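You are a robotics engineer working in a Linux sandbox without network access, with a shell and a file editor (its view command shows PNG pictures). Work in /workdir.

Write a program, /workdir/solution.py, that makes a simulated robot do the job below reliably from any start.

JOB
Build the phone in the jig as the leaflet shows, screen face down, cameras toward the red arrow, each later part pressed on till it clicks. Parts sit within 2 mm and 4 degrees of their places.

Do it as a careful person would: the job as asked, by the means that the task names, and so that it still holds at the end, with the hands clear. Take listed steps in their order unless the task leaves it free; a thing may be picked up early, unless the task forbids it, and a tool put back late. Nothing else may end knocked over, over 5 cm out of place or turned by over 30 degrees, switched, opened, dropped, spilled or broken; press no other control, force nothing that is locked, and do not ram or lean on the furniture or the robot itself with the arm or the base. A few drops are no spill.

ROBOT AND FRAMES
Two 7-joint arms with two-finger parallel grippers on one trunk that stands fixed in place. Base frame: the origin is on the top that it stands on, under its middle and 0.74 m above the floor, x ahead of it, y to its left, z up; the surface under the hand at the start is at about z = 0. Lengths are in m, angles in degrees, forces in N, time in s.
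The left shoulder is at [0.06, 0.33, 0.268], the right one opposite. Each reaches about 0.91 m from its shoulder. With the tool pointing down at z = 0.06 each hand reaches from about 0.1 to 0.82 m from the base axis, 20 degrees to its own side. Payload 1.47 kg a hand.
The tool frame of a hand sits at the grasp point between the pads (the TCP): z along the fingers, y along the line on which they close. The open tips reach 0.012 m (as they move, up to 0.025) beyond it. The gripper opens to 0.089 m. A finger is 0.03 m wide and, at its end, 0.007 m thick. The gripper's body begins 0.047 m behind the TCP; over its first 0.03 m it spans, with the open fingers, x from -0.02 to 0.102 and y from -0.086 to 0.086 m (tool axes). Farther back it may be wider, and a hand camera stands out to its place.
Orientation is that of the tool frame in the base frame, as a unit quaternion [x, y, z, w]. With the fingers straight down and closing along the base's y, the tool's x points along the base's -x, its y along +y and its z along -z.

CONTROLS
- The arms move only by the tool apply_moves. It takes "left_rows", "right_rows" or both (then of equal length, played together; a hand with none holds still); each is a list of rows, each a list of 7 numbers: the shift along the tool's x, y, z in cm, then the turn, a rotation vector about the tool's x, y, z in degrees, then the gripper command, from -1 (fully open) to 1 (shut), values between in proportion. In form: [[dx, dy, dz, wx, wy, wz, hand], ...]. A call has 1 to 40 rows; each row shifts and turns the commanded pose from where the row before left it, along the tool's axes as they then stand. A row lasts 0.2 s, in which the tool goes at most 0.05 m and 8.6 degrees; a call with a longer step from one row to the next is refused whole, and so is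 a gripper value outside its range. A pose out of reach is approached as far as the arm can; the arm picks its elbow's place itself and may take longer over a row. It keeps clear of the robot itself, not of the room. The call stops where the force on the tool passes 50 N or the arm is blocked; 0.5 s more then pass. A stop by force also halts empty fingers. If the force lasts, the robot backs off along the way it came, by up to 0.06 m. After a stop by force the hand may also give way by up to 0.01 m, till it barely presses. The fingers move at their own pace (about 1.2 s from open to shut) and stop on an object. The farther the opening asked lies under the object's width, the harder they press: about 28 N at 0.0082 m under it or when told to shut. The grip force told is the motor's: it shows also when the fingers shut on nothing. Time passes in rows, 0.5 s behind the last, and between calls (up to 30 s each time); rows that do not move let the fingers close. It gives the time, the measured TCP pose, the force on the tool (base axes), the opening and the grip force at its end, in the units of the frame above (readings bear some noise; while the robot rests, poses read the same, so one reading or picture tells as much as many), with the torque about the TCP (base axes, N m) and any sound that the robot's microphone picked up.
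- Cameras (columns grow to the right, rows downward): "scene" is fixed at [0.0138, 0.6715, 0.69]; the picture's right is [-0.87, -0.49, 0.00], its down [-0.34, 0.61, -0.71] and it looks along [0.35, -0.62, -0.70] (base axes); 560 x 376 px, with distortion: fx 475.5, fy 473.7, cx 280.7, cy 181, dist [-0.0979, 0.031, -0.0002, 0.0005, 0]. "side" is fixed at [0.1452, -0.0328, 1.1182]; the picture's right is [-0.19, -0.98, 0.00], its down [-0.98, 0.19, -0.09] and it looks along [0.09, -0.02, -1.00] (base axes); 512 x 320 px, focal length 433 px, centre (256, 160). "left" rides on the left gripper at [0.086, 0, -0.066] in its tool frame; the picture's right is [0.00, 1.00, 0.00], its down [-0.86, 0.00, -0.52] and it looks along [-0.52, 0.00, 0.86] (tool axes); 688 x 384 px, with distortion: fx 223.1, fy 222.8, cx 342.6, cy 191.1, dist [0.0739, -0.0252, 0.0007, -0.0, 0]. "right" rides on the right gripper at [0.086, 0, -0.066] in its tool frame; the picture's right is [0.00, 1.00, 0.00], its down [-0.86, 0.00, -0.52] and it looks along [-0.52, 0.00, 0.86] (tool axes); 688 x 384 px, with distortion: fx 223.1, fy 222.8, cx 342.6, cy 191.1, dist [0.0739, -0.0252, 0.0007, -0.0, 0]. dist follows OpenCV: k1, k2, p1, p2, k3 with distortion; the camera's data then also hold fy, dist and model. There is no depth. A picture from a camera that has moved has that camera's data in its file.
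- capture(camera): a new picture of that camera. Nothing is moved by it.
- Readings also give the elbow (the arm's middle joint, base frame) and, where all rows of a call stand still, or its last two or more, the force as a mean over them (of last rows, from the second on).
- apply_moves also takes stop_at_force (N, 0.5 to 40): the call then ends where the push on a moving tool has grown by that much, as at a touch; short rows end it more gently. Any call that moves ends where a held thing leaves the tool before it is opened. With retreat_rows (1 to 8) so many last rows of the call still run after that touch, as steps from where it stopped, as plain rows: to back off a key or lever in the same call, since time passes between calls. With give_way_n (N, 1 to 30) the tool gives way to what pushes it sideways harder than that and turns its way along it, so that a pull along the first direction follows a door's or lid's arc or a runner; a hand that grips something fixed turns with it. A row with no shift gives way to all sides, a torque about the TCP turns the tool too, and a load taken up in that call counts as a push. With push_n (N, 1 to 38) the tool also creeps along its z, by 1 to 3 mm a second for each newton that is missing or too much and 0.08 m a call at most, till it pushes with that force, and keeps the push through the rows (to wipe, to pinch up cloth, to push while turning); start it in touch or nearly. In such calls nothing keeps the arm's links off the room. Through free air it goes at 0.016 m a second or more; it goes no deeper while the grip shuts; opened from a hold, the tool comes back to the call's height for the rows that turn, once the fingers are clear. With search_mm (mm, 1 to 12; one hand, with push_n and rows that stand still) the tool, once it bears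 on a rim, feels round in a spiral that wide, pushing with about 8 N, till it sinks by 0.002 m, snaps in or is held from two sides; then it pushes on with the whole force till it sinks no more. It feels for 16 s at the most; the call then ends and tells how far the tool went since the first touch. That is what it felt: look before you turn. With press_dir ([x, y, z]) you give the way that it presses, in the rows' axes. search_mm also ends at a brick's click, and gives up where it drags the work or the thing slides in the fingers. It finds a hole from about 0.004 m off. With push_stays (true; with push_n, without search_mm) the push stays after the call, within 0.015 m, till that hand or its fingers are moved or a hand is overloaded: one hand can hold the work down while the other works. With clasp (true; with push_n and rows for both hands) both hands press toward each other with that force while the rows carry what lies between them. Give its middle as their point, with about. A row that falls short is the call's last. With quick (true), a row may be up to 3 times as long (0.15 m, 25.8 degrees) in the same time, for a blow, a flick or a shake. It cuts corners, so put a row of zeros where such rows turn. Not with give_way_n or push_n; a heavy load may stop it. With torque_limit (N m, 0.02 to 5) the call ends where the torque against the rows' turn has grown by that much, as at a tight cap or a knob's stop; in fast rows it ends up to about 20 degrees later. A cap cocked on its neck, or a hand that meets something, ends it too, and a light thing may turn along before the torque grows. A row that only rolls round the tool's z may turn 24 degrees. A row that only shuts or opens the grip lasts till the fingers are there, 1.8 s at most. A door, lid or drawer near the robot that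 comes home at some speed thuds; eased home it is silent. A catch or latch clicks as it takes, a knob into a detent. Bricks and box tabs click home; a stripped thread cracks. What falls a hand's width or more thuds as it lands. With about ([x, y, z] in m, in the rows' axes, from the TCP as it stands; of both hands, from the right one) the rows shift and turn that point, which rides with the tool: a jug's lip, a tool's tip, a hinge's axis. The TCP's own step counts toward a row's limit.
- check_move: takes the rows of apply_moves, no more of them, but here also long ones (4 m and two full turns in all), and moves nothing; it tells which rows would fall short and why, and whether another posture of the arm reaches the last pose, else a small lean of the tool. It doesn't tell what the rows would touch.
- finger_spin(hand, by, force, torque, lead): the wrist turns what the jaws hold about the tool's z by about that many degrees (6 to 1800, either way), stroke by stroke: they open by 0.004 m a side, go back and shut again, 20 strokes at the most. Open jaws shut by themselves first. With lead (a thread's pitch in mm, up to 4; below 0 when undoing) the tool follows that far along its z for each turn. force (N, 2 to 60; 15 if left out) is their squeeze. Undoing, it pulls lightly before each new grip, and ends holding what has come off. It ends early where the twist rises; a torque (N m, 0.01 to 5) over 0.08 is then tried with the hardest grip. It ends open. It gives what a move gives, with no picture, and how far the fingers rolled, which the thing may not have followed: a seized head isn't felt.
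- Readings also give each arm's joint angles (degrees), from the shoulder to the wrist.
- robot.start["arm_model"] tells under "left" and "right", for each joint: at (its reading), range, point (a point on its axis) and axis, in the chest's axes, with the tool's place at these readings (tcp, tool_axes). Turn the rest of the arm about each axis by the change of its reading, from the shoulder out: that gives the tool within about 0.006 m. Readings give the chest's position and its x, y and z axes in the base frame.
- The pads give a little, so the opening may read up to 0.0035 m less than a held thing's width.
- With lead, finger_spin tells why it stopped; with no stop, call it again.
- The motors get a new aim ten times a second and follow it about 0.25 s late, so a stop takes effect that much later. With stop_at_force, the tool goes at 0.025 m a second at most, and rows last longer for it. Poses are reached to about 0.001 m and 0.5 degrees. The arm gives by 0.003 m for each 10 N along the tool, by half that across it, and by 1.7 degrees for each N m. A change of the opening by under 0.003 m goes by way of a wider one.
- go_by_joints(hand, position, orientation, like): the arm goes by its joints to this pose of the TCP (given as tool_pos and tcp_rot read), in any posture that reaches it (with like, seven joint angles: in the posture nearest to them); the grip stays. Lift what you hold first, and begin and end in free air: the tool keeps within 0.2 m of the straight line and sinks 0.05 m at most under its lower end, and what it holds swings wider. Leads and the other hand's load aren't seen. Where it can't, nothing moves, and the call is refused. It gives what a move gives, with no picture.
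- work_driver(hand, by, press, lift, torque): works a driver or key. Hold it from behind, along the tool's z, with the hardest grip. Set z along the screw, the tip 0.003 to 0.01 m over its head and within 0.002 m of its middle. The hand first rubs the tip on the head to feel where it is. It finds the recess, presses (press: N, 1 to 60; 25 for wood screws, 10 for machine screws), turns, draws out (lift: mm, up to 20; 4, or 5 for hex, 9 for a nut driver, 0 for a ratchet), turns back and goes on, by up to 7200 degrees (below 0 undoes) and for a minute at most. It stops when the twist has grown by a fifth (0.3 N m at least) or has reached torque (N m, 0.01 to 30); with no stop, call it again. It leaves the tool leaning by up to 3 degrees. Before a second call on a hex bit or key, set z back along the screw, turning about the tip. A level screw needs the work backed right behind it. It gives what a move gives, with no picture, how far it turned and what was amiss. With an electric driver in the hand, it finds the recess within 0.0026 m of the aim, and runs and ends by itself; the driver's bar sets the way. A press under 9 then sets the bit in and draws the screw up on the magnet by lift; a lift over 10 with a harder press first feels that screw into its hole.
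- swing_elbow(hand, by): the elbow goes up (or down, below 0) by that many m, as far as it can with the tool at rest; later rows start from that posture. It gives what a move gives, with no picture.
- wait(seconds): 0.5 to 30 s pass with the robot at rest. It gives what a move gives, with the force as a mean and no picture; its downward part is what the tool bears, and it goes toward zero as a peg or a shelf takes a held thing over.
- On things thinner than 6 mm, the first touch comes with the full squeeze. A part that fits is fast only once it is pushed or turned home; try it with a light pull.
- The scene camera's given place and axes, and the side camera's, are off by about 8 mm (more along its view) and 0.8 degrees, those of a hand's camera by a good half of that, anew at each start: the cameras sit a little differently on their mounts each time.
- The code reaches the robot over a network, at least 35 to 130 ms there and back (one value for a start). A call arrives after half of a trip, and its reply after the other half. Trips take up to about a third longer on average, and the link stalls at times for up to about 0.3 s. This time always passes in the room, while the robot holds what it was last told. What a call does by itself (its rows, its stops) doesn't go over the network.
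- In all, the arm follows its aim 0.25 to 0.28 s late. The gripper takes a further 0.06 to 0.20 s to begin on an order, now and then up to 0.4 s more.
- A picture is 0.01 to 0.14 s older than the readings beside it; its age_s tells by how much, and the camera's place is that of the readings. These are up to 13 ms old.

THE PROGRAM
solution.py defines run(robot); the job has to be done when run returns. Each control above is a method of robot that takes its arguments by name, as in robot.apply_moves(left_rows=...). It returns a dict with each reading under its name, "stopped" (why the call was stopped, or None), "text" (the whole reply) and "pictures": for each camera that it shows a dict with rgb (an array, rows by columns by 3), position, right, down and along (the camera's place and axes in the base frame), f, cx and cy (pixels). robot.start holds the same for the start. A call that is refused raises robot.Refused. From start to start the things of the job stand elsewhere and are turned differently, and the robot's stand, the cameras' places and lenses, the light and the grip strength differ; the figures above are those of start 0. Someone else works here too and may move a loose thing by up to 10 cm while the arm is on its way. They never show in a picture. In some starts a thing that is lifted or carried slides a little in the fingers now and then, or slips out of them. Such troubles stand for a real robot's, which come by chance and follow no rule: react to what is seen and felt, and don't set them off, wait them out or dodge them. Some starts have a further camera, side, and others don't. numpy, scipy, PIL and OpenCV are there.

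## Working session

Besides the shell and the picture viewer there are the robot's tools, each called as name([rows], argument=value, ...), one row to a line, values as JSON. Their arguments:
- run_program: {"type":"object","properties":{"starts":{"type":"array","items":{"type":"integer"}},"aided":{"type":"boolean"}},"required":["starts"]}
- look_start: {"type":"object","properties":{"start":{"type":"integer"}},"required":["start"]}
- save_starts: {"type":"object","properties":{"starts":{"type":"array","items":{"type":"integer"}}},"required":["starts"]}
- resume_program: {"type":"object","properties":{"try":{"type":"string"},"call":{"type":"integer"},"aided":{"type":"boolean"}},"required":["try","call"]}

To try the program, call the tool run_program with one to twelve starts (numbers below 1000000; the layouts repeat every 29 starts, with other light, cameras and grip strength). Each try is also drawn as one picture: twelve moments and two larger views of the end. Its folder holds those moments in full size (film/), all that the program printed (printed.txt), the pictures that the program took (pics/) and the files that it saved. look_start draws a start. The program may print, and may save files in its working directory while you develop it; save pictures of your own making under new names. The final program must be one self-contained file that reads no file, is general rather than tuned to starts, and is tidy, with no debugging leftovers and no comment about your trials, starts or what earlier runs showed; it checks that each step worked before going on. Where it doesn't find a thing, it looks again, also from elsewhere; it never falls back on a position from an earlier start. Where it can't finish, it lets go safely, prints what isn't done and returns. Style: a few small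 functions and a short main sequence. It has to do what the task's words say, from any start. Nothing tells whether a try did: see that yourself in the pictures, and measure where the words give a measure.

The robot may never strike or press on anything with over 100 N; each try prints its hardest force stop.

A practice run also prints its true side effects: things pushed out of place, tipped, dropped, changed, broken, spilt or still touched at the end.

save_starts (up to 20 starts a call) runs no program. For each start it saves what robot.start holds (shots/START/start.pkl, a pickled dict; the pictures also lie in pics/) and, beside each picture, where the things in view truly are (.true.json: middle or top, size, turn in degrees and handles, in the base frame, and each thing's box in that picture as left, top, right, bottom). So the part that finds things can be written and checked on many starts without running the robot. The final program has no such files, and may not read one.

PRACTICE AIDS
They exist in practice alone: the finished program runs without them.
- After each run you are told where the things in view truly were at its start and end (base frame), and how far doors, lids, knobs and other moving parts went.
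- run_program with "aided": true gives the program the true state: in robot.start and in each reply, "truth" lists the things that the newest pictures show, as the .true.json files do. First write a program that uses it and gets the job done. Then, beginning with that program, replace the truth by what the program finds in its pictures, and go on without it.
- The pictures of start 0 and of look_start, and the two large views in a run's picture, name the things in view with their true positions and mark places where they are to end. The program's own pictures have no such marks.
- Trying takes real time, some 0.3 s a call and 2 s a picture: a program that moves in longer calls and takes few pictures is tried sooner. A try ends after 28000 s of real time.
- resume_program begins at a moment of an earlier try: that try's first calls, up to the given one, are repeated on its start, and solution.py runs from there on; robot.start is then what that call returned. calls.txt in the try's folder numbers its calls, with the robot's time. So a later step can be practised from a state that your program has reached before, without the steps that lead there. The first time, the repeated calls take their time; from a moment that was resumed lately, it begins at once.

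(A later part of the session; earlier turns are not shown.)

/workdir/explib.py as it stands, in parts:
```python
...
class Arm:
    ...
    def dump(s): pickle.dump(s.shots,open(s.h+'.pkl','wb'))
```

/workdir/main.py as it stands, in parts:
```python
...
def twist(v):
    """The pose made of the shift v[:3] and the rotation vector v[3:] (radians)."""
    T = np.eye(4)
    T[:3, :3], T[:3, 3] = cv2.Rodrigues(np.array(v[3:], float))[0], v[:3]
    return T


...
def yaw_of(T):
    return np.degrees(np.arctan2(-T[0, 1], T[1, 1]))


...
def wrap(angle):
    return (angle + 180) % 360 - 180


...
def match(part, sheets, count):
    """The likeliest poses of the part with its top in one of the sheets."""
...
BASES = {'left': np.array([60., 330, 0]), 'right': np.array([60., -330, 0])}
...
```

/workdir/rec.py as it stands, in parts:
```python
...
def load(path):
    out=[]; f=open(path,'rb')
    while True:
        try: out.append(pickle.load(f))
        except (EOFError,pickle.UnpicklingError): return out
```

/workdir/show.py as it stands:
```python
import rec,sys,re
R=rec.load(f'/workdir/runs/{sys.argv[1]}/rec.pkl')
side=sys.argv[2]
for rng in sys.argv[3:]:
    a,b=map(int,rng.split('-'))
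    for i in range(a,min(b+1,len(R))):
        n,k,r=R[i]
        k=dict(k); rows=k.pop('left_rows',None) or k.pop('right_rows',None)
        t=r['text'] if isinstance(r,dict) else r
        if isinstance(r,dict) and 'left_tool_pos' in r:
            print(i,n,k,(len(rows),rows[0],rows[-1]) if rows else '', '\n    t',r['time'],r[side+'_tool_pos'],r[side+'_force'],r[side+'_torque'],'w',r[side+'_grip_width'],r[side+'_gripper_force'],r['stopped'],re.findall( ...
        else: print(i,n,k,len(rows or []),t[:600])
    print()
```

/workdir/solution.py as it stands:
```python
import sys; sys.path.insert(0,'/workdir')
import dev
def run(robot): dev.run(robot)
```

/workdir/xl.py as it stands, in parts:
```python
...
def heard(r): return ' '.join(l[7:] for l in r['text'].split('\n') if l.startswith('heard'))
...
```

```bash
cd /workdir && for s in 9 15 20 21 26 27; do echo == $s; grep -E "TROUBLE|touch \[|search|press|release|plan" runs/024_start$s/log.txt | cut -d' ' -f2- | cut -c1-120 | uniq; done
```

```text
== 9
plan touch screen right 3.68 lean 18 0 headings -66.36 -89.94 True 0
touch [-0.3 0.4 3.1] []
search [0.2 0.3 0.1] [] stopped in row 3 (right hand): it sank and bears again, or is held from two sides; the com 57.90
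plan phone chassis right 1.77 lean 18 0 headings -66.42 -89.94 True 0
touch [0.1 0.1 1.0] [snap]
plan mainboard right 5.21 lean 18 0 headings 113.72 90.06 True 1
touch [-0.3 0.3 1.1] []
search [-0.5 0.3 -0.1] [snap] stopped in row 3 (right hand): it sank and bears again, or is held from two sides; the com
plan zoom camera left 0.41 lean 30 0 headings -97.70 90.29 True 0
touch [0.2 0.3 0.9] [snap]
before release [0.0 0.0 0.0] aim [0.0 0.0 0.0] F [-0.4 1.9 -0.1] M [2.0 -3.0 -2.0] [snap] w 11.00
released [0.0 0.0 -0.7] aim [0.0 0.0 -0.7] F [0.0 -0.1 0.3] M [-1.0 -1.0 1.0] [snap] w 15.10
TROUBLE no grip was found for the wide camera
== 15
plan touch screen right 2.85 lean 30 0 headings 90.26 90.07 True 0
touch [-0.6 -0.1 0.4] []
search [0.2 0.0 0.1] [] stopped in row 3 (right hand): it sank and bears again, or is held from two sides; the com 57.90
plan phone chassis right 0.73 lean 30 0 headings 90.26 90.07 True 0
touch [-0.3 0.5 1.2] []
search [-0.2 -0.3 0.5] [snap] stopped in row 3 (right hand): it sank and bears again, or is held from two sides; the com
plan mainboard right 3.64 lean 30 0 headings 90.45 90.07 True 0
touch [-0.1 -0.0 0.8] [snap]
plan zoom camera left 1.07 lean 30 0 headings 38.94 -89.98 True 0
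TROUBLE the hand did not get to the part
plan zoom camera left 1.42 lean 18 0 headings -140.63 -89.98 True 0
touch [0.1 0.1 0.9] [snap]
before release [0.0 0.0 0.0] aim [0.0 0.0 0.0] F [-0.2 0.3 -0.4] M [4.0 -2.0 4.0] [snap] w 11.00
released [0.0 -0.1 0.0] aim [0.0 -0.1 0.0] F [0.0 -0.1 -0.3] M [-1.0 1.0 -1.0] [snap] w 15.10
plan wide camera left 0.61 lean 30 0 headings 105.13 -89.98 True 0
touch [0.0 -0.1 0.5] [snap]
before release [0.0 0.0 0.0] aim [0.0 0.0 0.0] F [-0.6 -0.1 0.6] M [-3.0 1.0 1.0] [snap] w 13.00
released [0.0 0.0 0.0] aim [0.0 0.0 0.0] F [0.0 0.0 -0.2] M [-3.0 -3.0 1.0] [snap] w 17.30
plan card reader left 4.00 lean 30 0 headings 89.90 -89.98 True 0
touch [-0.2 0.2 0.5] [snap]
before release [0.0 0.0 0.0] aim [0.0 0.0 0.0] F [-0.6 1.6 -0.5] M [1.0 1.0 -2.0] [snap] w 10.70
released [0.0 0.0 0.0] aim [0.0 0.0 0.0] F [-0.0 0.3 0.0] M [-2.0 -4.0 -3.0] [snap] w 14.10
plan chip shield left 4.38 lean 18 0 headings 0.30 0.02 True 0
touch [-0.7 -0.2 1.0] []
search [0.1 0.2 0.0] [snap] stopped in row 3 (left hand): it sank and bears again, or is held from two sides; the comm 2
before release [0.0 0.0 0.0] aim [0.0 0.0 0.0] F [-1.0 1.2 3.1] M [-2.0 0.0 4.0] [snap] w 26.60
released [0.1 0.0 -1.2] aim [0.1 0.0 -1.2] F [0.3 -0.3 0.1] M [1.0 3.0 -1.0] [snap] w 30.60
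== 20
plan touch screen right 2.75 lean 30 0 headings 101.15 90.03 True 0
touch [0.6 -0.5 3.1] []
search [0.0 -0.2 -0.2] [] stopped in row 3 (right hand): it sank and bears again, or is held from two sides; the com 57.
plan phone chassis right 1.16 lean 30 0 headings 101.18 90.03 True 0
touch [-0.2 -0.7 0.9] []
search [0.6 -1.0 0.5] [snap] stopped in row 3 (right hand): it sank and bears again, or is held from two sides; the com 
plan mainboard right 3.77 lean 30 0 headings 101.07 90.03 True 0
touch [0.1 0.1 0.0] [snap]
plan zoom camera left 5.47 lean 45 0 headings 158.19 -90.05 True 1
TROUBLE the hand did not get to the part
plan zoom camera left 9.01 lean 45 0 headings -111.30 -90.05 True 0
touch [-0.2 -0.5 0.3] [snap]
before release [0.0 0.0 0.0] aim [0.0 0.0 0.0] F [0.1 -0.2 -1.0] M [-1.0 -1.0 1.0] [snap] w 10.80
released [0.0 0.0 0.0] aim [0.0 0.0 0.0] F [-0.1 0.3 -0.1] M [-3.0 3.0 -4.0] [snap] w 14.90
plan wide camera left 0.73 lean 30 0 headings 42.55 -90.05 True 0
touch [-0.1 -0.1 0.7] [snap]
before release [0.0 0.0 0.0] aim [0.0 0.0 0.0] F [1.0 1.4 -0.2] M [8.0 -6.0 0.0] [snap] w 12.80
released [-0.3 -0.4 -0.4] aim [-0.3 -0.4 -0.4] F [0.0 -0.1 -0.1] M [-2.0 -2.0 1.0] [snap] w 17.10
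plan card reader left 1.89 lean 30 0 headings 94.18 -90.05 True 0
touch [-0.4 0.3 0.7] []
search [-0.1 0.4 -0.3] [snap] stopped in row 3 (left hand): it sank and bears again, or is held from two sides; the comm
before release [0.0 0.0 0.0] aim [0.0 0.0 0.0] F [-0.7 0.1 2.7] M [-1.0 1.0 1.0] [snap] w 10.70
released [0.1 0.0 -0.1] aim [0.1 0.0 -0.1] F [-0.5 -0.1 0.3] M [1.0 -1.0 3.0] [snap] w 14.40
plan chip shield left 4.13 lean 18 0 headings -175.65 -0.05 True 0
touch [-0.3 -0.1 0.3] [snap]
before release [0.0 0.0 0.0] aim [0.0 0.0 0.0] F [0.3 -0.1 -1.1] M [2.0 -5.0 -1.0] [snap] w 26.80
released [0.0 -0.1 0.0] aim [0.0 -0.1 0.0] F [-0.2 -0.3 0.2] M [-2.0 0.0 0.0] [snap] w 31.00
== 21
plan touch screen right 3.30 lean 30 0 headings 90.30 89.99 True 0
touch [0.1 -0.2 0.7] []
search [-0.1 -0.3 -0.0] [] stopped in row 3 (right hand): it sank and bears again, or is held from two sides; the com 58
plan phone chassis right 0.88 lean 30 0 headings 90.39 89.99 True 0
touch [0.0 0.4 1.6] []
search [-0.4 -0.4 0.6] [snap] stopped in row 3 (right hand): it sank and bears again, or is held from two sides; the com
plan mainboard right 6.87 lean 45 0 headings -89.59 -90.01 True 10
touch [0.6 -0.1 0.6] [snap]
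plan zoom camera left 8.49 lean 45 0 headings 159.83 -89.95 True 1
touch [0.1 -0.2 1.6] [snap]
before release [0.0 0.0 0.0] aim [0.0 0.0 0.0] F [-0.1 0.7 -0.6] M [3.0 3.0 -1.0] [snap] w 10.80
released [0.2 -0.1 -1.0] aim [-0.0 -0.0 -1.0] F [0.2 -0.5 0.2] M [1.0 -4.0 0.0] [snap] w 14.40
plan wide camera left 1.20 lean 30 0 headings -137.12 -89.95 True 1
touch [0.1 -0.3 0.9] [snap]
before release [0.0 0.0 0.0] aim [0.0 0.0 0.0] F [-0.8 0.5 -0.5] M [1.0 5.0 3.0] [snap] w 13.10
released [0.2 -0.3 -1.3] aim [-0.0 0.0 -1.0] F [0.5 -1.0 0.0] M [1.0 -1.0 -1.0] [snap] w 17.00
plan card reader left 1.68 lean 30 0 headings 88.10 -89.95 True 0
touch [-0.0 -0.0 0.5] [snap]
before release [0.0 0.0 0.0] aim [0.0 0.0 0.0] F [0.7 0.2 0.3] M [-1.0 0.0 0.0] [snap] w 11.10
released [0.0 0.1 -1.2] aim [-0.0 0.0 -1.0] F [0.6 -0.4 -0.1] M [-2.0 1.0 -1.0] [snap] w 15.00
plan chip shield left 4.40 lean 18 0 headings -1.68 -179.95 True 0
touch [-0.0 0.4 0.7] [snap]
before release [0.0 0.0 0.0] aim [0.0 0.0 0.0] F [0.2 1.6 0.5] M [-2.0 1.0 -2.0] [snap] w 26.50
released [-0.1 -0.2 -0.7] aim [0.0 0.0 -1.0] F [-0.6 -0.8 -0.3] M [-2.0 2.0 -2.0] [snap] w 31.00
== 26
plan touch screen right 3.06 lean 30 0 headings 92.38 90.16 True 0
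touch [-0.2 -0.7 2.3] []
search [-0.9 -0.5 0.7] [] None 58.20
plan phone chassis right 0.80 lean 30 0 headings 92.43 90.16 True 0
touch [-0.2 0.2 1.2] []
search [2.0 0.6 0.9] [] None 54.50
press [-0.4 -0.6 -0.7] [snap]
plan mainboard right 3.05 lean 30 0 headings 92.60 90.16 True 0
touch [-0.2 -0.6 -0.1] [snap]
plan zoom camera left 0.53 lean 30 0 headings -138.20 -90.03 True 0
touch [-0.5 0.3 1.0] [snap]
before release [0.0 0.0 0.0] aim [0.0 0.0 0.0] F [0.0 0.3 0.3] M [1.0 0.0 2.0] [snap] w 10.70
released [-0.1 0.0 -1.1] aim [0.0 0.0 -1.0] F [-0.3 -0.5 -0.2] M [3.0 -1.0 -2.0] [snap] w 14.80
plan wide camera left 0.75 lean 30 0 headings -79.27 -90.03 True 0
TROUBLE the part was lost on the way
before release [0.0 0.0 0.0] aim [0.0 0.0 0.0] F [-0.1 -0.6 0.6] M [-2.0 -2.0 2.0] [snap] w 12.80
released [0.1 0.0 -1.1] aim [0.0 0.0 -1.0] F [0.1 0.6 -0.2] M [0.0 1.0 0.0] [snap] w 17.50
plan wide camera left 4.00 lean 30 0 headings -89.51 -90.03 True 0
touch [-0.5 -0.6 0.5] [snap]
before release [0.0 0.0 0.0] aim [0.0 0.0 0.0] F [-0.3 0.5 -1.2] M [3.0 -3.0 -2.0] [snap] w 12.70
released [-1.2 -0.4 -0.7] aim [-0.0 0.0 -1.0] F [0.1 -0.5 -0.5] M [-3.0 6.0 -2.0] [snap] w 16.10
plan card reader left 1.53 lean 30 0 headings 94.64 -90.03 True 0
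touch [0.2 0.8 1.2] []
search [0.3 -0.2 0.1] [snap] stopped in row 3 (left hand): it sank and bears again, or is held from two sides; the comm 
before release [0.0 0.0 0.0] aim [0.0 0.0 0.0] F [-1.4 0.4 2.8] M [1.0 4.0 -1.0] [snap] w 10.70
released [0.2 0.1 -1.0] aim [0.0 0.0 -1.0] F [-1.0 -0.3 0.2] M [-2.0 3.0 3.0] [snap] w 14.50
plan chip shield left 3.88 lean 18 0 headings -175.15 -0.03 True 0
touch [0.5 -0.2 0.2] [snap]
before release [0.0 0.0 0.0] aim [0.0 0.0 0.0] F [-0.3 0.8 0.4] M [-4.0 -1.0 -1.0] [snap] w 26.70
released [-0.4 -0.4 -0.6] aim [-0.0 0.0 -1.0] F [0.9 -0.3 -0.7] M [-3.0 2.0 0.0] [snap pop] w 31.00
press [0.9 0.3 0.0] []
press 3 [1.0 0.3 -0.3] []
press 5 [1.0 0.2 -0.4] []
press 8 [0.9 0.3 -0.8] []
== 27
plan touch screen right 0.74 lean 30 0 headings 87.08 90.09 True 0
touch [-0.5 0.0 2.2] []
search [0.0 -0.1 -0.2] [] stopped in row 3 (right hand): it sank and bears again, or is held from two sides; the com 58.
plan phone chassis right 0.79 lean 30 0 headings 86.97 90.09 True 0
touch [-0.7 -0.8 0.9] [snap]
TROUBLE no grip was found for the mainboard
```

```bash
cd /workdir && export OMP_NUM_THREADS=1 OPENBLAS_NUM_THREADS=1 && cat > t30.py <<'E'
import rec,sys,re,numpy as np
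R=rec.load(f'/workdir/runs/{sys.argv[1]}/rec.pkl'); first=int(sys.argv[2]); last=''
for i,(n,k,r) in enumerate(R):
    if i<first or not isinstance(r,dict): continue
    if re.findall('^heard.*',r['text'],re.M): print(i,n,re.findall('^heard.*',r['text'],re.M))
    if n=='capture' and r.get('truth'):
        T={t['name']:t for t in r['truth']}; c=T.get('touch screen')
        s=''
        for nm,t in T.items():
            if c and abs(t['centre'][0]-c['centre'][0])<.04 and abs(t['centre'][1]-c['centre'][1])<.07: s+=' | %s %s y%s t%s %s'%(nm[:7],np.round(np.array(t['centre'])*1000).astype(int),t['yaw'],t['tilt'],np.round(np.array(t['foot_top_z'])*1000).astype(int))
        if s and s!=last: print(i,s); last=s
E
python t30.py 024_start26 320; python show.py 024_start26 left 352-371 | cut -c1-260; grep -B3 -A6 TROUBLE runs/024_start{3,15,20,26}/log.txt | cut -c16-200
```

```text
324  | touch s [313  30  15] y-90.0 t0 [14 17] | phone c [313  30  18] y-89.0 t0 [17 20] | mainboa [312  59  20] y-90.0 t0 [18 22] | wide ca [327  67  23] y89.0 t0 [20 25] | zoom ca [327  51  23] y-91.0 t0 [20 25] | card re [295  60  36] y90.0 t0 [35 38]
328 apply_moves ['heard: snap']
333  | touch s [313  30  15] y-90.0 t0 [14 17] | phone c [313  30  18] y-89.0 t0 [17 20] | mainboa [313  60  20] y-90.0 t0 [18 22] | wide ca [328  67  23] y89.0 t0 [20 25] | zoom ca [328  51  23] y-90.0 t0 [20 25] | card re [296  60  22] y90.0 t0 [20 24]
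352  | touch s [313  30  15] y-90.0 t0 [14 17] | phone c [313  30  18] y-89.0 t0 [17 20] | mainboa [313  60  20] y-90.0 t0 [18 22] | wide ca [328  67  23] y89.0 t0 [20 25] | zoom ca [328  51  23] y-90.0 t0 [20 25] | chip sh [312  62  37] y90.0 t1 [35 39] | card re [296  60  22] y90.0 t0 [20 24]
356 apply_moves ['heard: snap']
357 apply_moves ['heard: pop']
371  | touch s [313  30  15] y-90.0 t0 [14 17] | phone c [313  30  18] y-89.0 t0 [17 20] | mainboa [313  59  20] y-89.0 t0 [18 22] | wide ca [328  67  23] y91.0 t0 [20 25] | zoom ca [328  51  23] y-89.0 t0 [20 25] | chip sh [311  59  22] y91.0 t0 [20 24] | card re [296  59  22] y91.0 t0 [20 24]
352 capture {'camera': 'left'} 0 taken
353 apply_moves {} (3, [-0.19, 0.0, 0.58, -0.0, 0.0, 0.0, 0.5022522522522522], [0.0, -0.0, 0.0, -0.0, 0.0, 0.0, 0.5022522522522522]) 
    t 517.0 [0.3059, 0.0616, 0.0539] [0.5, 0.2, 0.0] [-0.02, 0.01, 0.04] w 0.0267 18.1 None []
354 apply_moves {} (2, [0.04, -0.12, 0.08, 0.0, 0.0, -0.0, 0.5022522522522522], [0.0, 0.0, 0.0, 0.0, 0.0, -0.0, 0.5022522522522522]) 
    t 518.0 [0.306, 0.0597, 0.0538] [0.4, 0.4, 0.8] [-0.02, -0.01, 0.01] w 0.0267 17.7 None []
355 apply_moves {} (2, [0.05, -0.0, 0.08, 0.0, 0.0, -0.0, 0.5022522522522522], [-0.0, -0.0, -0.0, 0.0, 0.0, -0.0, 0.5022522522522522]) 
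    t 518.9 [0.3049, 0.0593, 0.0527] [0.1, -0.5, -0.5] [0.0, 0.02, 0.0] w 0.0267 18.0 None []
356 apply_moves {'stop_at_force': 1.5} (5, [-0.03, 0.0, 0.1, 0.0, 0.0, -0.0, 0.5022522522522522], [-0.04, 0.0, 0.1, 0.0, 0.0, -0.0, 0.5022522522522522]) 
    t 520.1 [0.3046, 0.0591, 0.05] [-0.3, 0.8, 0.4] [-0.04, -0.01, -0.01] w 0.0267 18.4 stopped in row 3 (left hand): the force on the tool changed by as much as was asked; the commanded pose now lies on the row's line, as far along as the tool got ['heard: sn
357 apply_moves {} (2, [-0.03, 0.0, 0.1, 0.0, 0.0, 0.0, 0.3085585585585585], [-0.0, 0.0, -0.0, 0.0, 0.0, 0.0, 0.3085585585585585]) 
    t 521.6 [0.3042, 0.0587, 0.0494] [0.9, -0.3, -0.7] [-0.03, 0.02, 0.0] w 0.031 0.0 None ['heard: pop']
358 apply_moves {} (2, [0.19, 0.0, -0.57, 0.0, 0.0, 0.0, 0.3085585585585585], [0.18, 0.0, -0.57, 0.0, 0.0, 0.0, 0.3085585585585585]) 
    t 522.5 [0.3045, 0.0589, 0.0608] [-0.2, 0.2, 0.3] [0.0, -0.01, -0.02] w 0.031 0.2 None []
359 apply_moves {} (2, [-0.24, 0.03, -0.24, -0.0, 5.9, -0.0, 1.0], [-0.21, 0.02, -0.27, -0.0, 5.9, -0.0, 1.0]) 
    t 523.5 [0.3091, 0.0584, 0.0641] [-0.2, -0.1, -0.6] [0.01, 0.0, -0.04] w 0.0 16.6 None []
360 apply_moves {} (2, [-0.0, 0.0, 0.0, 0.0, -0.0, 0.0, 1.0], [-0.0, 0.0, 0.0, 0.0, -0.0, 0.0, 1.0]) 
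    t 524.4 [0.3093, 0.0587, 0.064] [-0.6, 0.9, 0.4] [0.0, 0.0, -0.01] w 0.0 22.8 None []
361 apply_moves {} (3, [-0.22, 0.0, 0.39, -0.0, -0.0, -0.0, 1.0], [0.0, 0.0, -0.0, -0.0, -0.0, -0.0, 1.0]) 
    t 525.5 [0.3096, 0.0591, 0.0553] [0.5, 0.1, 0.3] [0.0, 0.01, 0.04] w 0.0 22.5 None []
362 apply_moves {} (2, [-0.06, 0.03, -0.02, 0.0, -0.0, 0.0, 1.0], [-0.0, 0.0, -0.0, 0.0, -0.0, 0.0, 1.0]) 
    t 526.5 [0.3109, 0.0586, 0.0552] [-0.1, -0.1, 1.2] [0.02, -0.01, 0.01] w 0.0 22.2 None []
363 apply_moves {} (2, [0.01, 0.06, 0.01, 0.0, -0.0, 0.0, 1.0], [0.0, 0.0, 0.0, 0.0, -0.0, 0.0, 1.0]) 
    t 527.4 [0.3106, 0.0598, 0.0553] [0.0, -0.1, 0.4] [0.03, 0.03, -0.02] w 0.0 22.7 None []
364 apply_moves {'stop_at_force': 1.5} (8, [-0.05, 0.0, 0.09, 0.0, -0.0, 0.0, 1.0], [-0.05, 0.0, 0.08, 0.0, -0.0, 0.0, 1.0]) 
    t 529.3 [0.3115, 0.0599, 0.0521] [0.4, 0.3, 0.7] [0.01, 0.01, -0.02] w 0.0 22.3 stopped in row 6 (left hand): the force on the tool changed by as much as was asked; the commanded pose now lies on the row's line, as far along as the tool got []
365 apply_moves {'push_n': 3, 'press_dir': [-0.4985951080351417, -0.0019325391784307821, 0.8668328463641357]} (3, [0.0, 0.0, 0.0, -0.0, -0.0, -0.0, 1.0], [0.0, 0.0, 0.0, -0.0, -0.0, -0.0, 1.0]) 
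    t 530.4 [0.3116, 0.0599, 0.0518] [-0.9, 1.2, 3.3] [0.01, -0.02, -0.02] w 0.0 22.1 None []
366 apply_moves {'push_n': 5, 'press_dir': [-0.4985951080351417, -0.0019325391784307821, 0.8668328463641357]} (3, [-0.0, 0.0, -0.0, -0.0, -0.0, -0.0, 1.0], [-0.0, 0.0, -0.0, -0.0, -0.0, -0.0, 1.0]) 
    t 531.6 [0.3116, 0.0598, 0.0517] [-0.5, 1.9, 4.2] [0.02, 0.02, 0.01] w 0.0 22.3 None []
367 apply_moves {'push_n': 8, 'press_dir': [-0.4985951080351417, -0.0019325391784307821, 0.8668328463641357]} (3, [-0.0, 0.0, -0.0, -0.0, -0.0, -0.0, 1.0], [-0.0, 0.0, -0.0, -0.0, -0.0, -0.0, 1.0]) 
    t 532.7 [0.3115, 0.0599, 0.0513] [-1.9, 2.0, 9.0] [0.08, 0.05, 0.03] w 0.0 21.7 None []
368 apply_moves {} (2, [0.3, 0.0, -0.52, 0.0, -0.0, -0.0, 1.0], [0.3, 0.0, -0.52, 0.0, -0.0, -0.0, 1.0]) 
    t 533.7 [0.3114, 0.0589, 0.0605] [0.3, 0.6, 0.6] [-0.05, -0.01, -0.01] w 0.0 22.5 None []
369 apply_moves {} (2, [0.3, 0.0, -0.52, 0.0, -0.0, -0.0, -1.0], [0.45, 0.01, -0.78, 0.0, -0.0, -0.0, -1.0]) 
    t 534.6 [0.311, 0.0594, 0.0766] [0.0, 0.3, 0.8] [0.0, -0.03, 0.04] w 0.0483 0.1 None []
370 apply_moves {} (2, [0.0, -0.0, -0.0, 0.0, -0.0, -0.0, -1.0], [0.0, -0.0, -0.0, 0.0, -0.0, -0.0, -1.0]) 
    t 535.6 [0.3113, 0.0594, 0.0765] [-0.1, -0.4, -0.9] [0.02, 0.0, -0.01] w 0.0886 0.0 None []
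371 capture {'camera': 'left'} 0 taken

/log.txt-75/19 before grip 0.77 1.14 [204.0 -249.0 14.1] T[ 204 -249   14] y-70.0 t0 z[13 16]
/log.txt-80/19 gripped [0.7 0.1 -0.1] 57.90 12.70 [0.4 0.2 -0.3]
/log.txt-82/19 carry False 57.90 12.20 None
/log.txt:82/19 TROUBLE the part was lost on the way
/log.txt-93/21 examined touch screen 2 0.93 [203.9 -248.6 13.8] -70.10 0.00 T[ 204 -249   14] y-70.0 t0 z[13 16]
/log.txt-106/21 plan touch screen left 8.69 lean 18 0 headings -70.10 -89.90 True 6
/log.txt-113/22 before grip 0.82 1.15 [204.1 -248.7 13.9] T[ 204 -249   14] y-70.0 t0 z[13 16]
/log.txt-121/22 gripped [0.1 0.1 -0.3] 58.20 12.20 [0.6 0.5 0.2]
/log.txt-126/23 in hand 0.66 [0.4 0.0 0.6] [1.0 -0.1 0.2] T[311  30  31] y-90.0 t0 z[29 32]
/log.txt-131/23 touch [0.5 0.1 2.3] []

5/log.txt-169/31 check 0.35 [-0.3 -0.4 0.0] 0.09 [snap] T[313  59  20] y-90.0 t0 z[18 22]
5/log.txt-182/33 examined zoom camera 2 0.64 [171.3 87.8 2.7] 38.94 0.00 T[171  88   2] y-141.0 t0 z[0 4]
5/log.txt-183/33 plan zoom camera left 1.07 lean 30 0 headings 38.94 -89.98 True 0
5/log.txt:185/33 TROUBLE the hand did not get to the part
5/log.txt-193/35 examined zoom camera 2 0.58 [171.2 88.0 2.9] 39.37 0.00 T[171  88   2] y-141.0 t0 z[0 4]
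5/log.txt-194/35 plan zoom camera left 1.42 lean 18 0 headings -140.63 -89.98 True 0
5/log.txt-197/36 before grip 0.81 0.59 [171.2 88.0 2.9] T[171  88   2] y-141.0 t0 z[0 4]
5/log.txt-202/36 gripped [-0.5 -0.5 0.2] 11.00 15.30 [-0.6 0.7 0.8]
5/log.txt-206/37 in hand 0.65 [-0.1 -0.2 0.0] [0.2 -0.3 0.1] T[328  51  39] y-90.0 t1 z[37 42]
5/log.txt-209/37 touch [0.1 0.1 0.9] [snap]

0/log.txt-163/31 check 0.59 [-0.1 0.0 0.0] -0.09 [snap] T[263 109  20] y-90.0 t0 z[18 22]
0/log.txt-176/33 examined zoom camera 2 0.61 [430.0 89.5 2.4] 68.19 0.00 T[430  90   2] y-112.0 t0 z[0 4]
0/log.txt-179/33 plan zoom camera left 5.47 lean 45 0 headings 158.19 -90.05 True 1
0/log.txt:181/33 TROUBLE the hand did not get to the part
0/log.txt-189/35 examined zoom camera 2 0.63 [429.8 89.4 2.6] 68.70 0.00 T[430  90   2] y-112.0 t0 z[0 4]
0/log.txt-190/35 plan zoom camera left 9.01 lean 45 0 headings -111.30 -90.05 True 0
0/log.txt-194/36 before grip 0.56 0.57 [429.8 89.4 2.6] T[430  90   2] y-112.0 t0 z[0 4]
0/log.txt-200/36 gripped [0.1 -0.7 0.6] 10.80 15.20 [0.8 -1.0 -1.5]
0/log.txt-204/37 in hand 0.47 [0.7 0.4 0.0] [-0.0 0.0 0.1] T[279 102  40] y-90.0 t1 z[38 43]
0/log.txt-207/37 touch [-0.2 -0.5 0.3] [snap]

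6/log.txt-243/39 before grip 0.89 0.79 [418.4 50.8 2.7] T[418  51   2] y101.0 t0 z[0 4]
6/log.txt-251/39 gripped [-0.2 -0.3 0.4] 12.80 16.60 [0.1 -0.3 0.4]
6/log.txt-254/39 carry False 12.80 16.60 None
6/log.txt:254/39 TROUBLE the part was lost on the way
6/log.txt-255/39 before release [0.0 0.0 0.0] aim [0.0 0.0 0.0] F [-0.1 -0.6 0.6] M [-2.0 -2.0 2.0] [snap] w 12.80
6/log.txt-256/39 released [0.1 0.0 -1.1] aim [0.0 0.0 -1.0] F [0.1 0.6 -0.2] M [0.0 1.0 0.0] [snap] w 17.50
6/log.txt-266/41 examined wide camera 2 0.62 [328.7 64.6 24.1] 0.49 0.00 T[329  65  24] y90.0 t0 z[22 26]
6/log.txt-267/41 plan wide camera left 4.00 lean 30 0 headings -89.51 -90.03 True 0
6/log.txt-270/42 before grip 0.69 0.59 [328.7 64.6 24.0] T[329  65  24] y90.0 t0 z[22 26]
6/log.txt-282/42 gripped [-0.5 -0.0 0.4] 12.70 16.70 [0.1 -0.4 0.5]
```

```bash
cd /workdir && export OMP_NUM_THREADS=1 OPENBLAS_NUM_THREADS=1 && python - <<'E'
import rec,re
for s,side,a,b in ((3,'right',76,82),(15,'left',183,185),(20,'left',179,181),(26,'left',252,254)):
    R=rec.load(f'/workdir/runs/024_start{s}/rec.pkl'); print('==',s)
    for i in range(a,b+1):
        n,k,r=R[i]
        if n=='check_move' : print(i,n,r['text'][:300])
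        elif i>=b-1: print(i,n,len(k.get(side+'_rows',[])),'\n'.join(l for l in r['text'].split('\n') if not re.match('(%s|chest|time|.*_force|.*_torque|.*grip)'%('left' if side=='right' else 'right'),l))[:700])
R=rec.load(f'/workdir/runs/024_start27/rec.pkl')
L=[ (i,len(k.get('left_rows') or k.get('right_rows')),r['text']) for i,(n,k,r) in enumerate(R) if n=='check_move']
for x in [l for l in L if l[0]>140][:26]: print(x[0],x[1],x[2][:230])
E
grep -n "examined mainboard" runs/024_start27/log.txt | head -3
```

```text
== 3
81 apply_moves 2 right_tool_pos: [0.2046, -0.2499, 0.0583]
right_tcp_rot: [0.791, -0.555, 0.212, 0.149]
right_joint angles: [34.0, -32.9, 30.1, 177.2, -9.8, 51.4, 134.9]
right_elbow: [-0.0549, -0.3761, 0.5402]
right joints allow a turn about the tool's z of: [20.0, -350.0]
82 check_move right hand would fall short: row 9, 10, 11 (row 9: joint 1 at its end (1 is at the shoulder); short by 0.002 m and 8.0 degrees; another posture of the arm reaches the last pose)
== 15
183 check_move every row is in reach
184 check_move every row is in reach
185 apply_moves 17 left_tool_pos: [0.1751, 0.0856, 0.0488]
left_tcp_rot: [-0.322, 0.911, -0.088, -0.243]
left_joint angles: [88.5, -16.3, -43.1, 167.6, 37.3, 32.2, -127.5]
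left_elbow: [0.0961, 0.3777, 0.5585]
left joints allow a turn about the tool's z of: [120.0, -310.0]
== 20
179 check_move every row is in reach
180 check_move every row is in reach
181 apply_moves 19 left_tool_pos: [0.4198, 0.0903, 0.0457]
left_tcp_rot: [0.907, -0.177, 0.376, 0.073]
left_joint angles: [-110.4, -10.3, 147.0, 145.9, -160.0, 19.2, 175.6]
left_elbow: [0.1175, 0.2506, 0.5458]
left joints allow a turn about the tool's z of: [360.0, 0.0]
== 26
253 check_move every row is in reach
254 apply_moves 3 left_tool_pos: [0.3285, 0.0642, 0.0634]
left_tcp_rot: [0.682, 0.681, 0.191, -0.186]
left_joint angles: [165.4, -75.8, -90.5, 118.5, -70.9, 113.1, -166.1]
left_elbow: [0.35, 0.3521, 0.3386]
left joints allow a turn about the tool's z of: [10.0, -350.0]
141 11 left hand would fall short: row 8, 9, 10, 11 (row 8: the arm would meet the other arm; short by 0.019 m and 9.0 degrees; no clear posture reaches the last pose from here)
142 11 right hand would fall short: row 1, 2, 3, 4, 5 (row 1: the arm would meet the robot's body; short by 0.089 m and 12.0 degrees; another posture of the arm reaches the last pose)
143 2 right hand would fall short: row 1, 2 (row 1: the arm would meet the robot's body; short by 0.089 m and 12.0 degrees; no clear posture reaches the last pose from here)
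144 19 right hand would fall short: row 8, 9, 10, 11 (row 8: the arm would meet the robot's body; short by 0.036 m and 0.0 degrees; another posture of the arm reaches the last pose)
145 10 right hand would fall short: row 8, 9, 10 (row 8: the arm would meet the robot's body; short by 0.036 m and 0.0 degrees; no clear posture reaches the last pose from here)
146 19 left hand would fall short: row 8, 9, 10, 11, 12 (row 8: the arm would meet the other arm; short by 0.003 m and 3.0 degrees; another posture of the arm reaches the last pose)
147 11 left hand would fall short: row 8, 9, 10, 11 (row 8: the arm would meet the other arm; short by 0.003 m and 3.0 degrees; no clear posture reaches the last pose from here)
148 19 left hand would fall short: row 8, 9, 10, 11, 12, 13 (row 8: the arm would meet the other arm; short by 0.006 m and 7.0 degrees; another posture of the arm reaches the last pose)
149 11 left hand would fall short: row 8, 9, 10, 11 (row 8: the arm would meet the other arm; short by 0.006 m and 7.0 degrees; no clear posture reaches the last pose from here)
150 19 right hand would fall short: row 8, 9, 10, 11 (row 8: the arm would meet the robot's body; short by 0.024 m and 0.0 degrees; another posture of the arm reaches the last pose)
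151 10 right hand would fall short: row 8, 9, 10 (row 8: the arm would meet the robot's body; short by 0.024 m and 0.0 degrees; no clear posture reaches the last pose from here)
152 19 right hand would fall short: row 8, 9, 10, 11 (row 8: the arm would meet the robot's body; short by 0.035 m and 0.0 degrees; another posture of the arm reaches the last pose)
153 10 right hand would fall short: row 8, 9, 10 (row 8: the arm would meet the robot's body; short by 0.035 m and 0.0 degrees; no clear posture reaches the last pose from here)
154 19 left hand would fall short: row 8, 9, 10, 11, 12 (row 8: the arm would meet the other arm; short by 0.019 m and 9.0 degrees; another posture of the arm reaches the last pose)
155 11 left hand would fall short: row 8, 9, 10, 11 (row 8: the arm would meet the other arm; short by 0.019 m and 9.0 degrees; no clear posture reaches the last pose from here)
156 23 right hand would fall short: row 11 (row 11: the arm would meet the robot's body; short by 0.019 m and 0.0 degrees; another posture of the arm reaches the last pose)
157 11 right hand would fall short: row 11 (row 11: the arm would meet the robot's body; short by 0.019 m and 0.0 degrees; another posture of the arm reaches the last pose)
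158 19 right hand would fall short: row 8, 9, 10, 11 (row 8: the arm would meet the robot's body; short by 0.036 m and 0.0 degrees; another posture of the arm reaches the last pose)
159 10 right hand would fall short: row 8, 9, 10 (row 8: the arm would meet the robot's body; short by 0.036 m and 0.0 degrees; no clear posture reaches the last pose from here)
160 19 left hand would fall short: row 8, 9, 10, 11, 12 (row 8: the arm would meet the other arm; short by 0.003 m and 3.0 degrees; another posture of the arm reaches the last pose)
161 11 left hand would fall short: row 8, 9, 10, 11 (row 8: the arm would meet the other arm; short by 0.003 m and 3.0 degrees; no clear posture reaches the last pose from here)
162 19 left hand would fall short: row 10, 11, 12 (row 10: the arm would meet the other arm; short by 0.032 m and 0.0 degrees; another posture of the arm reaches the last pose)
163 11 left hand would fall short: row 10, 11 (row 10: the arm would meet the other arm; short by 0.032 m and 0.0 degrees; no clear posture reaches the last pose from here; it does with the tool turned by [-26.0, 1.0, 15.0] degrees about
164 19 left hand would fall short: row 8, 9, 10, 11, 12, 13 (row 8: the arm is stretched; short by 0.014 m and 6.0 degrees; another posture of the arm reaches the last pose)
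165 11 left hand would fall short: row 8, 9, 10, 11 (row 8: the arm is stretched; short by 0.014 m and 6.0 degrees; no clear posture reaches the last pose from here)
166 23 right hand would fall short: row 11 (row 11: the arm would meet the robot's body; short by 0.019 m and 0.0 degrees; another posture of the arm reaches the last pose)
20:123/28 examined mainboard 2 0.63 [184.6 -323.4 14.7] -92.94 0.00 T[ 184 -324   15] y-93.0 t0 z[13 17]
22:181/30 examined mainboard 2 0.60 [184.5 -323.5 14.4] -92.97 0.00 T[ 184 -324   15] y-93.0 t0 z[13 17]
24:238/32 examined mainboard 2 0.61 [184.5 -323.4 14.7] -92.94 0.00 T[ 184 -324   15] y-93.0 t0 z[13 17]
```

```bash
cd /workdir && grep -l go_by_joints runs/*/calls.txt | head; python - <<'E'
import rec,numpy as np
R=rec.load('/workdir/runs/024_start3/rec.pkl'); m=R[0][2]['arm_model']
for s in m:
    print(s, {k:v for k,v in m[s].items() if k!='joints'} if isinstance(m[s],dict) else m[s])
    if isinstance(m[s],dict):
        for j in m[s].get('joints',[]): print('  ',j)
print(R[0][2].keys())
E
```

```text
runs/006_start0/calls.txt
left {'at': [75.46, -19.32, -53.37, 118.41, -16.03, 74.01, -151.75], 'range': [[-175.0, 175.0], [-116.0, 118.0], [-175.0, 175.0], [-3.0, 181.0], [-175.0, 175.0], [-95.0, 178.0], [-175.0, 175.0]], 'point': [[0.06, 0.33, 0.0], [0.06, 0.33, 0.0], [0.0357, 0.4238, 0.2765], [0.0839, 0.4058, 0.2869], [0.4022, 0.2592, 0.2642], [0.4022, 0.2592, 0.2642], [0.4692, 0.2233, 0.1672]], 'axis': [[0.0, 0.0, -1.0], [0.968, 0.251, 0.0], [0.083, -0.3202, -0.9437], [0.3875, 0.8828, -0.2655], [-0.847, 0.4546, 0.2755], [0.4729, 0.8811, 0.0001], [-0.0001, 0.0, 1.0]], 'slides': [False, False, False, False, False, False, False], 'tcp': [0.4692, 0.2233, 0.0174], 'tool_axes': [[-1.0, -0.0004, -0.0001], [-0.0004, 1.0, 0.0], [0.0001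, 0.0, -1.0]]}
right {'at': [77.37, -36.65, -48.68, 131.9, -27.55, 75.96, -137.83], 'range': [[-175.0, 175.0], [-116.0, 118.0], [-175.0, 175.0], [-3.0, 181.0], [-175.0, 175.0], [-95.0, 178.0], [-175.0, 175.0]], 'point': [[0.06, -0.33, 0.0], [0.06, -0.33, 0.0], [0.0218, -0.5007, 0.2351], [0.0663, -0.4822, 0.2558], [0.3489, -0.2743, 0.2395], [0.3489, -0.2743, 0.2395], [0.4053, -0.2233, 0.1425]], 'axis': [[0.0, 0.0, 1.0], [-0.9758, 0.2186, 0.0], [-0.1305, -0.5825, 0.8023], [-0.5127, 0.7323, 0.4483], [0.7188, 0.6516, -0.2423], [-0.6717, 0.7408, -0.0004], [0.0005, -0.0001, -1.0]], 'slides': [False, False, False, False, False, False, False], 'tcp': [0.4053, -0.2233, -0.0073], 'tool_axes': [[-1.0, -0.0005, -0.0005], [-0.0005, 1.0, -0.0001], [0.0005, -0.0001, -1.0]]}
dict_keys(['stopped', 'text', 'time', 'left_tool_pos', 'left_tcp_rot', 'left_force', 'left_torque', 'left_grip_width', 'left_gripper_force', 'left_joint angles', 'left_elbow', 'right_tool_pos', 'right_tcp_rot', 'right_force', 'right_torque', 'right_grip_width', 'right_gripper_force', 'right_joint angles', 'right_elbow', 'chest position', 'chest axes', 'truth', 'pictures', 'arm_model'])
```

```bash
cd /workdir && grep -n -B1 -A1 go_by_joints runs/006_start0/calls.txt | head -20; grep -n "go_by_joints" runs/006_start0/solution.py *.py | head; grep -n -i -A3 "joints" runs/006_start0/printed.txt | head -30 | cut -c1-300
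```

```text
87-87 68.8 s check_move
88:88 72.2 s go_by_joints
89-89 73.1 s swing_elbow
runs/006_start0/solution.py:38:    r=robot.go_by_joints(hand='left',position=[0.3,0.3,0.15],orientation=list(Rot.from_matrix(down(-150)).as_quat())); print(r['text'])
```

```bash
cd /workdir && export OMP_NUM_THREADS=1 OPENBLAS_NUM_THREADS=1 && cat > t34.py <<'E'
from off import *
import re,collections
# gather verdicts of check_move: pose of each row, ok or the reason for the first failing one
D=[]
for d in sorted(glob.glob('runs/02[0124]_*/rec.pkl')):
    R=rec.load(d); last=R[0][2]
    for i,(n,k,r) in enumerate(R):
        if isinstance(r,dict) and 'left_tool_pos' in r: last=r
        if n!='check_move': continue
        side='left' if 'left_rows' in k else 'right'; rows=k[side+'_rows']; t=r['text'] if isinstance(r,dict) else r
        T=twist(np.r_[np.array(last[side+'_tool_pos'])*1000,Rotation.from_quat(last[side+'_tcp_rot']).as_rotvec()])
        m=re.search(r'fall short: row ([\d, ]+) \(row \d+: ([^;]*); short by ([\d.]+) m and ([\d.]+)',t)
        bad=[int(x) for x in m[1].split(',')] if m else []
        for j,row in enumerate(rows):
            prev=T; T=T@twist(np.r_[np.array(row[:3])*10,np.radians(row[3:6])])
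            if j+1 in bad:
                D.append(dict(side=side,T=T,prev=prev,why=m[2],short=(float(m[3])*1000,float(m[4])),w=(1-row[6])/2*88.8,q=last[side+'_joint angles'],run=d[5:16],i=i,row=j,last=j==len(rows)-1,text=t)); break
            D.append(dict(side=side,T=T,why=None,w=(1-row[6])/2*88.8))
    del R
pickle.dump(D,open('checks.pkl','wb'))
print(collections.Counter(d['why'] for d in D))
E
python t34.py
```

```text
Counter({None: 17393, "the arm would meet the robot's body": 690, 'the arm would meet the other arm': 496, 'the arm is stretched': 66, 'joint 4 at its end (1 is at the shoulder)': 60, 'joint 2, 4 at its end (1 is at the shoulder)': 20, 'joint 7 at its end (1 is at the shoulder)': 14, 'joint 1 at its end (1 is at the shoulder)': 3, 'joint 1, 2 at its end (1 is at the shoulder)': 1, 'joint 1, 7 at its end (1 is at the shoulder)': 1})
```

```bash
cd /workdir && export OMP_NUM_THREADS=1 OPENBLAS_NUM_THREADS=1 && cat > t35.py <<'E'
from off import *
D=pickle.load(open('checks.pkl','rb'))
seen=set()
def desc(side,T):
    b=BASES[side]; v=T[:3,3]-b; az=np.degrees(np.arctan2(v[1],v[0])); sg=np.sign(b[1])
    lean=np.degrees(np.arcsin(T[2,0]))
    return (round(np.hypot(*v[:2])/5)*5,round(az*sg/5)*5,round(v[2]/5)*5,round(wrap(yaw_of(T)-az)*sg/5)*5,round(lean/3)*3)
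for why in ("the arm would meet the robot's body",'joint 4','joint 2, 4','the arm is str','joint 7','joint 1'):
    print('==',why,' (r, az outward+, z, rel heading, lean) short')
    out=[]
    for d in D:
        if d['why'] and d['why'].startswith(why):
            k=desc(d['side'],d['T']); kk=(round(k[0]/15),round(k[1]/20),round(k[2]/30),round(k[3]/20),round(k[4]/10))
            if kk in seen: continue
            seen.add(kk); out.append((k,'%d/%d'%d['short']+('L' if d['last'] else '')+('*' if d['last'] and 'another posture' in d['text'] else '')))
    print('; '.join('%s %s'%(','.join(map(str,k)),s) for k,s in sorted(out)))
out={}
for d in D:
    if not d['why']:
        k=desc(d['side'],d['T'])
        if k[0]<175 and k[2]<130: out[(round(k[0]/15),round(k[2]/40),round(k[3]/20),round(k[4]/10))]=k
print('== ok'); print('; '.join(','.join(map(str,k)) for k in sorted(out.values())))
E
python t35.py
```

```text
== the arm would meet the robot's body  (r, az outward+, z, rel heading, lean) short
105,-55,50,35,18 65/31; 105,-55,100,35,18 15/0; 105,-20,50,45,18 37/7; 105,-15,100,-50,18 24/0; 110,-55,50,35,30 57/27; 110,-50,50,35,30 57/27; 110,-50,100,-55,30 8/0; 110,-20,50,40,30 22/6; 110,-15,100,-55,18 17/0; 110,-15,100,-50,30 11/0; 115,-55,50,-50,30 9/4; 115,-55,50,40,30 46/0; 115,-20,50,-45,45 49/0; 115,-15,50,40,30 51/18; 115,-15,50,40,45 14/5; 115,-15,100,-50,30 11/0; 120,-105,65,-50,30 10/3L; 120,-50,50,30,45 38/0; 125,-5,40,5,30 19/0; 125,-5,45,5,30 19/0; 125,-5,60,-85,30 85/3; 125,-5,60,-80,45 78/12; 125,-5,100,95,30 36/0; 125,-5,100,100,18 35/0; 125,0,60,-85,18 89/12; 125,0,100,95,45 24/0; 130,-5,60,-80,45 76/12; 130,-5,100,100,18 36/0; 140,-25,100,85,30 8/0; 145,160,60,80,30 38/0L; 150,-50,100,95,45 9/0; 150,0,40,-90,45 19/0; 150,0,60,-95,30 5/2; 150,0,60,90,30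 22/0; 150,0,100,90,18 7/0; 150,5,60,-95,18 18/5; 150,15,60,-105,45 31/10; 155,15,60,-105,30 26/7; 155,20,60,-110,18 32/9; 165,-30,40,100,30 9/0; 165,-30,40,100,45 16/0; 180,5,60,65,18 38/0; 185,10,100,-120,30 23/0; 190,10,100,-120,18 35/0; 205,-75,100,105,30 20/0; 210,-50,80,80,15 36/10L*; 240,-60,65,-150,15 16/0L*; 245,-135,120,-35,0 121/4; 300,-135,120,-35,0 223/6; 305,-50,100,50,0 1/4; 315,-135,120,-55,0 234/12; 320,-135,120,-80,0 253/14; 365,-45,100,50,0 1/6; 390,-55,100,60,0 4/16; 405,-60,100,-85,45 0/26; 440,-55,100,60,0 8/20; 450,-55,100,-90,45 0/22; 455,-65,100,65,0 17/27; 490,-60,100,-110,45 0/18; 630,-80,50,145,45 49/0; 635,-80,100,55,18 17/0; 640,-80,100,145,30 10/0; 645,-80,100,145,18 23/0; 665,-80,40,75,30 22/0
== joint 4  (r, az outward+, z, rel heading, lean) short
185,-50,100,-145,30 33/14; 190,-50,100,-150,18 19/5; 190,-50,100,-145,18 19/5
== joint 2, 4  (r, az outward+, z, rel heading, lean) short
170,-30,55,100,18 9/0; 185,-20,100,135,18 8/2; 190,-20,100,135,18 9/2
== the arm is str  (r, az outward+, z, rel heading, lean) short
585,-75,100,-30,45 2/9; 600,-75,100,-35,45 1/13; 640,-75,100,50,45 17/18; 640,-70,100,-35,45 1/24; 650,-70,100,-55,45 1/21; 665,-75,100,-50,45 13/26; 665,-75,100,-15,18 14/6; 670,-75,100,-15,30 25/20; 670,-70,100,-75,45 0/8; 675,-70,100,-55,45 2/26; 680,-75,100,-15,45 32/38; 680,-65,100,-40,45 2/32; 690,-70,100,-55,45 1/31; 695,-65,100,-40,45 1/36; 720,-70,100,-75,45 1/44; 735,-70,100,-75,0 20/1; 745,-70,100,-35,0 33/1
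== joint 7  (r, az outward+, z, rel heading, lean) short
460,-45,120,-45,0 10/0; 470,-45,100,-45,0 40/0
== joint 1  (r, az outward+, z, rel heading, lean) short
145,45,120,75,30 49/0; 400,65,320,90,0 93/45; 440,-55,100,-35,30 2/8; 495,-55,60,-35,30 32/12L*; 645,-65,100,155,0 147/9
== ok
120,-55,100,40,30; 120,-20,100,-45,45; 125,-55,45,35,45; 125,-55,100,35,45; 125,-45,80,-45,30; 125,-5,60,5,30; 130,-45,100,-45,30; 135,-75,115,-45,15; 135,-65,100,65,30; 135,-60,55,60,30; 135,25,50,35,30; 140,30,100,35,30; 140,45,120,75,30; 145,20,100,40,15; 145,25,100,35,30; 145,45,115,75,30; 150,-75,110,-45,15; 150,-55,100,-85,30; 150,0,60,-90,45; 150,5,55,85,45; 150,35,95,55,30; 155,-55,50,-85,30; 155,-50,75,-40,30; 155,5,100,85,45; 155,5,115,-65,30; 155,15,55,75,30; 155,15,100,75,30; 160,-25,50,-65,30; 160,-25,100,-65,30; 160,5,115,-65,30; 160,45,115,45,30; 160,85,50,65,30; 165,-100,100,-140,0; 165,-90,115,-85,30; 165,-30,55,-80,30; 165,-30,60,100,30; 165,-30,60,100,45; 165,-30,100,-80,30; 165,-30,100,-30,15; 165,25,50,80,30; 165,25,100,80,30; 165,30,120,60,30; 165,85,100,65,30; 170,-75,115,-45,15; 170,-55,65,25,15; 170,-40,60,40,30; 170,-40,75,-50,30; 170,-30,100,100,18; 170,25,65,-55,15; 170,60,100,60,15
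```

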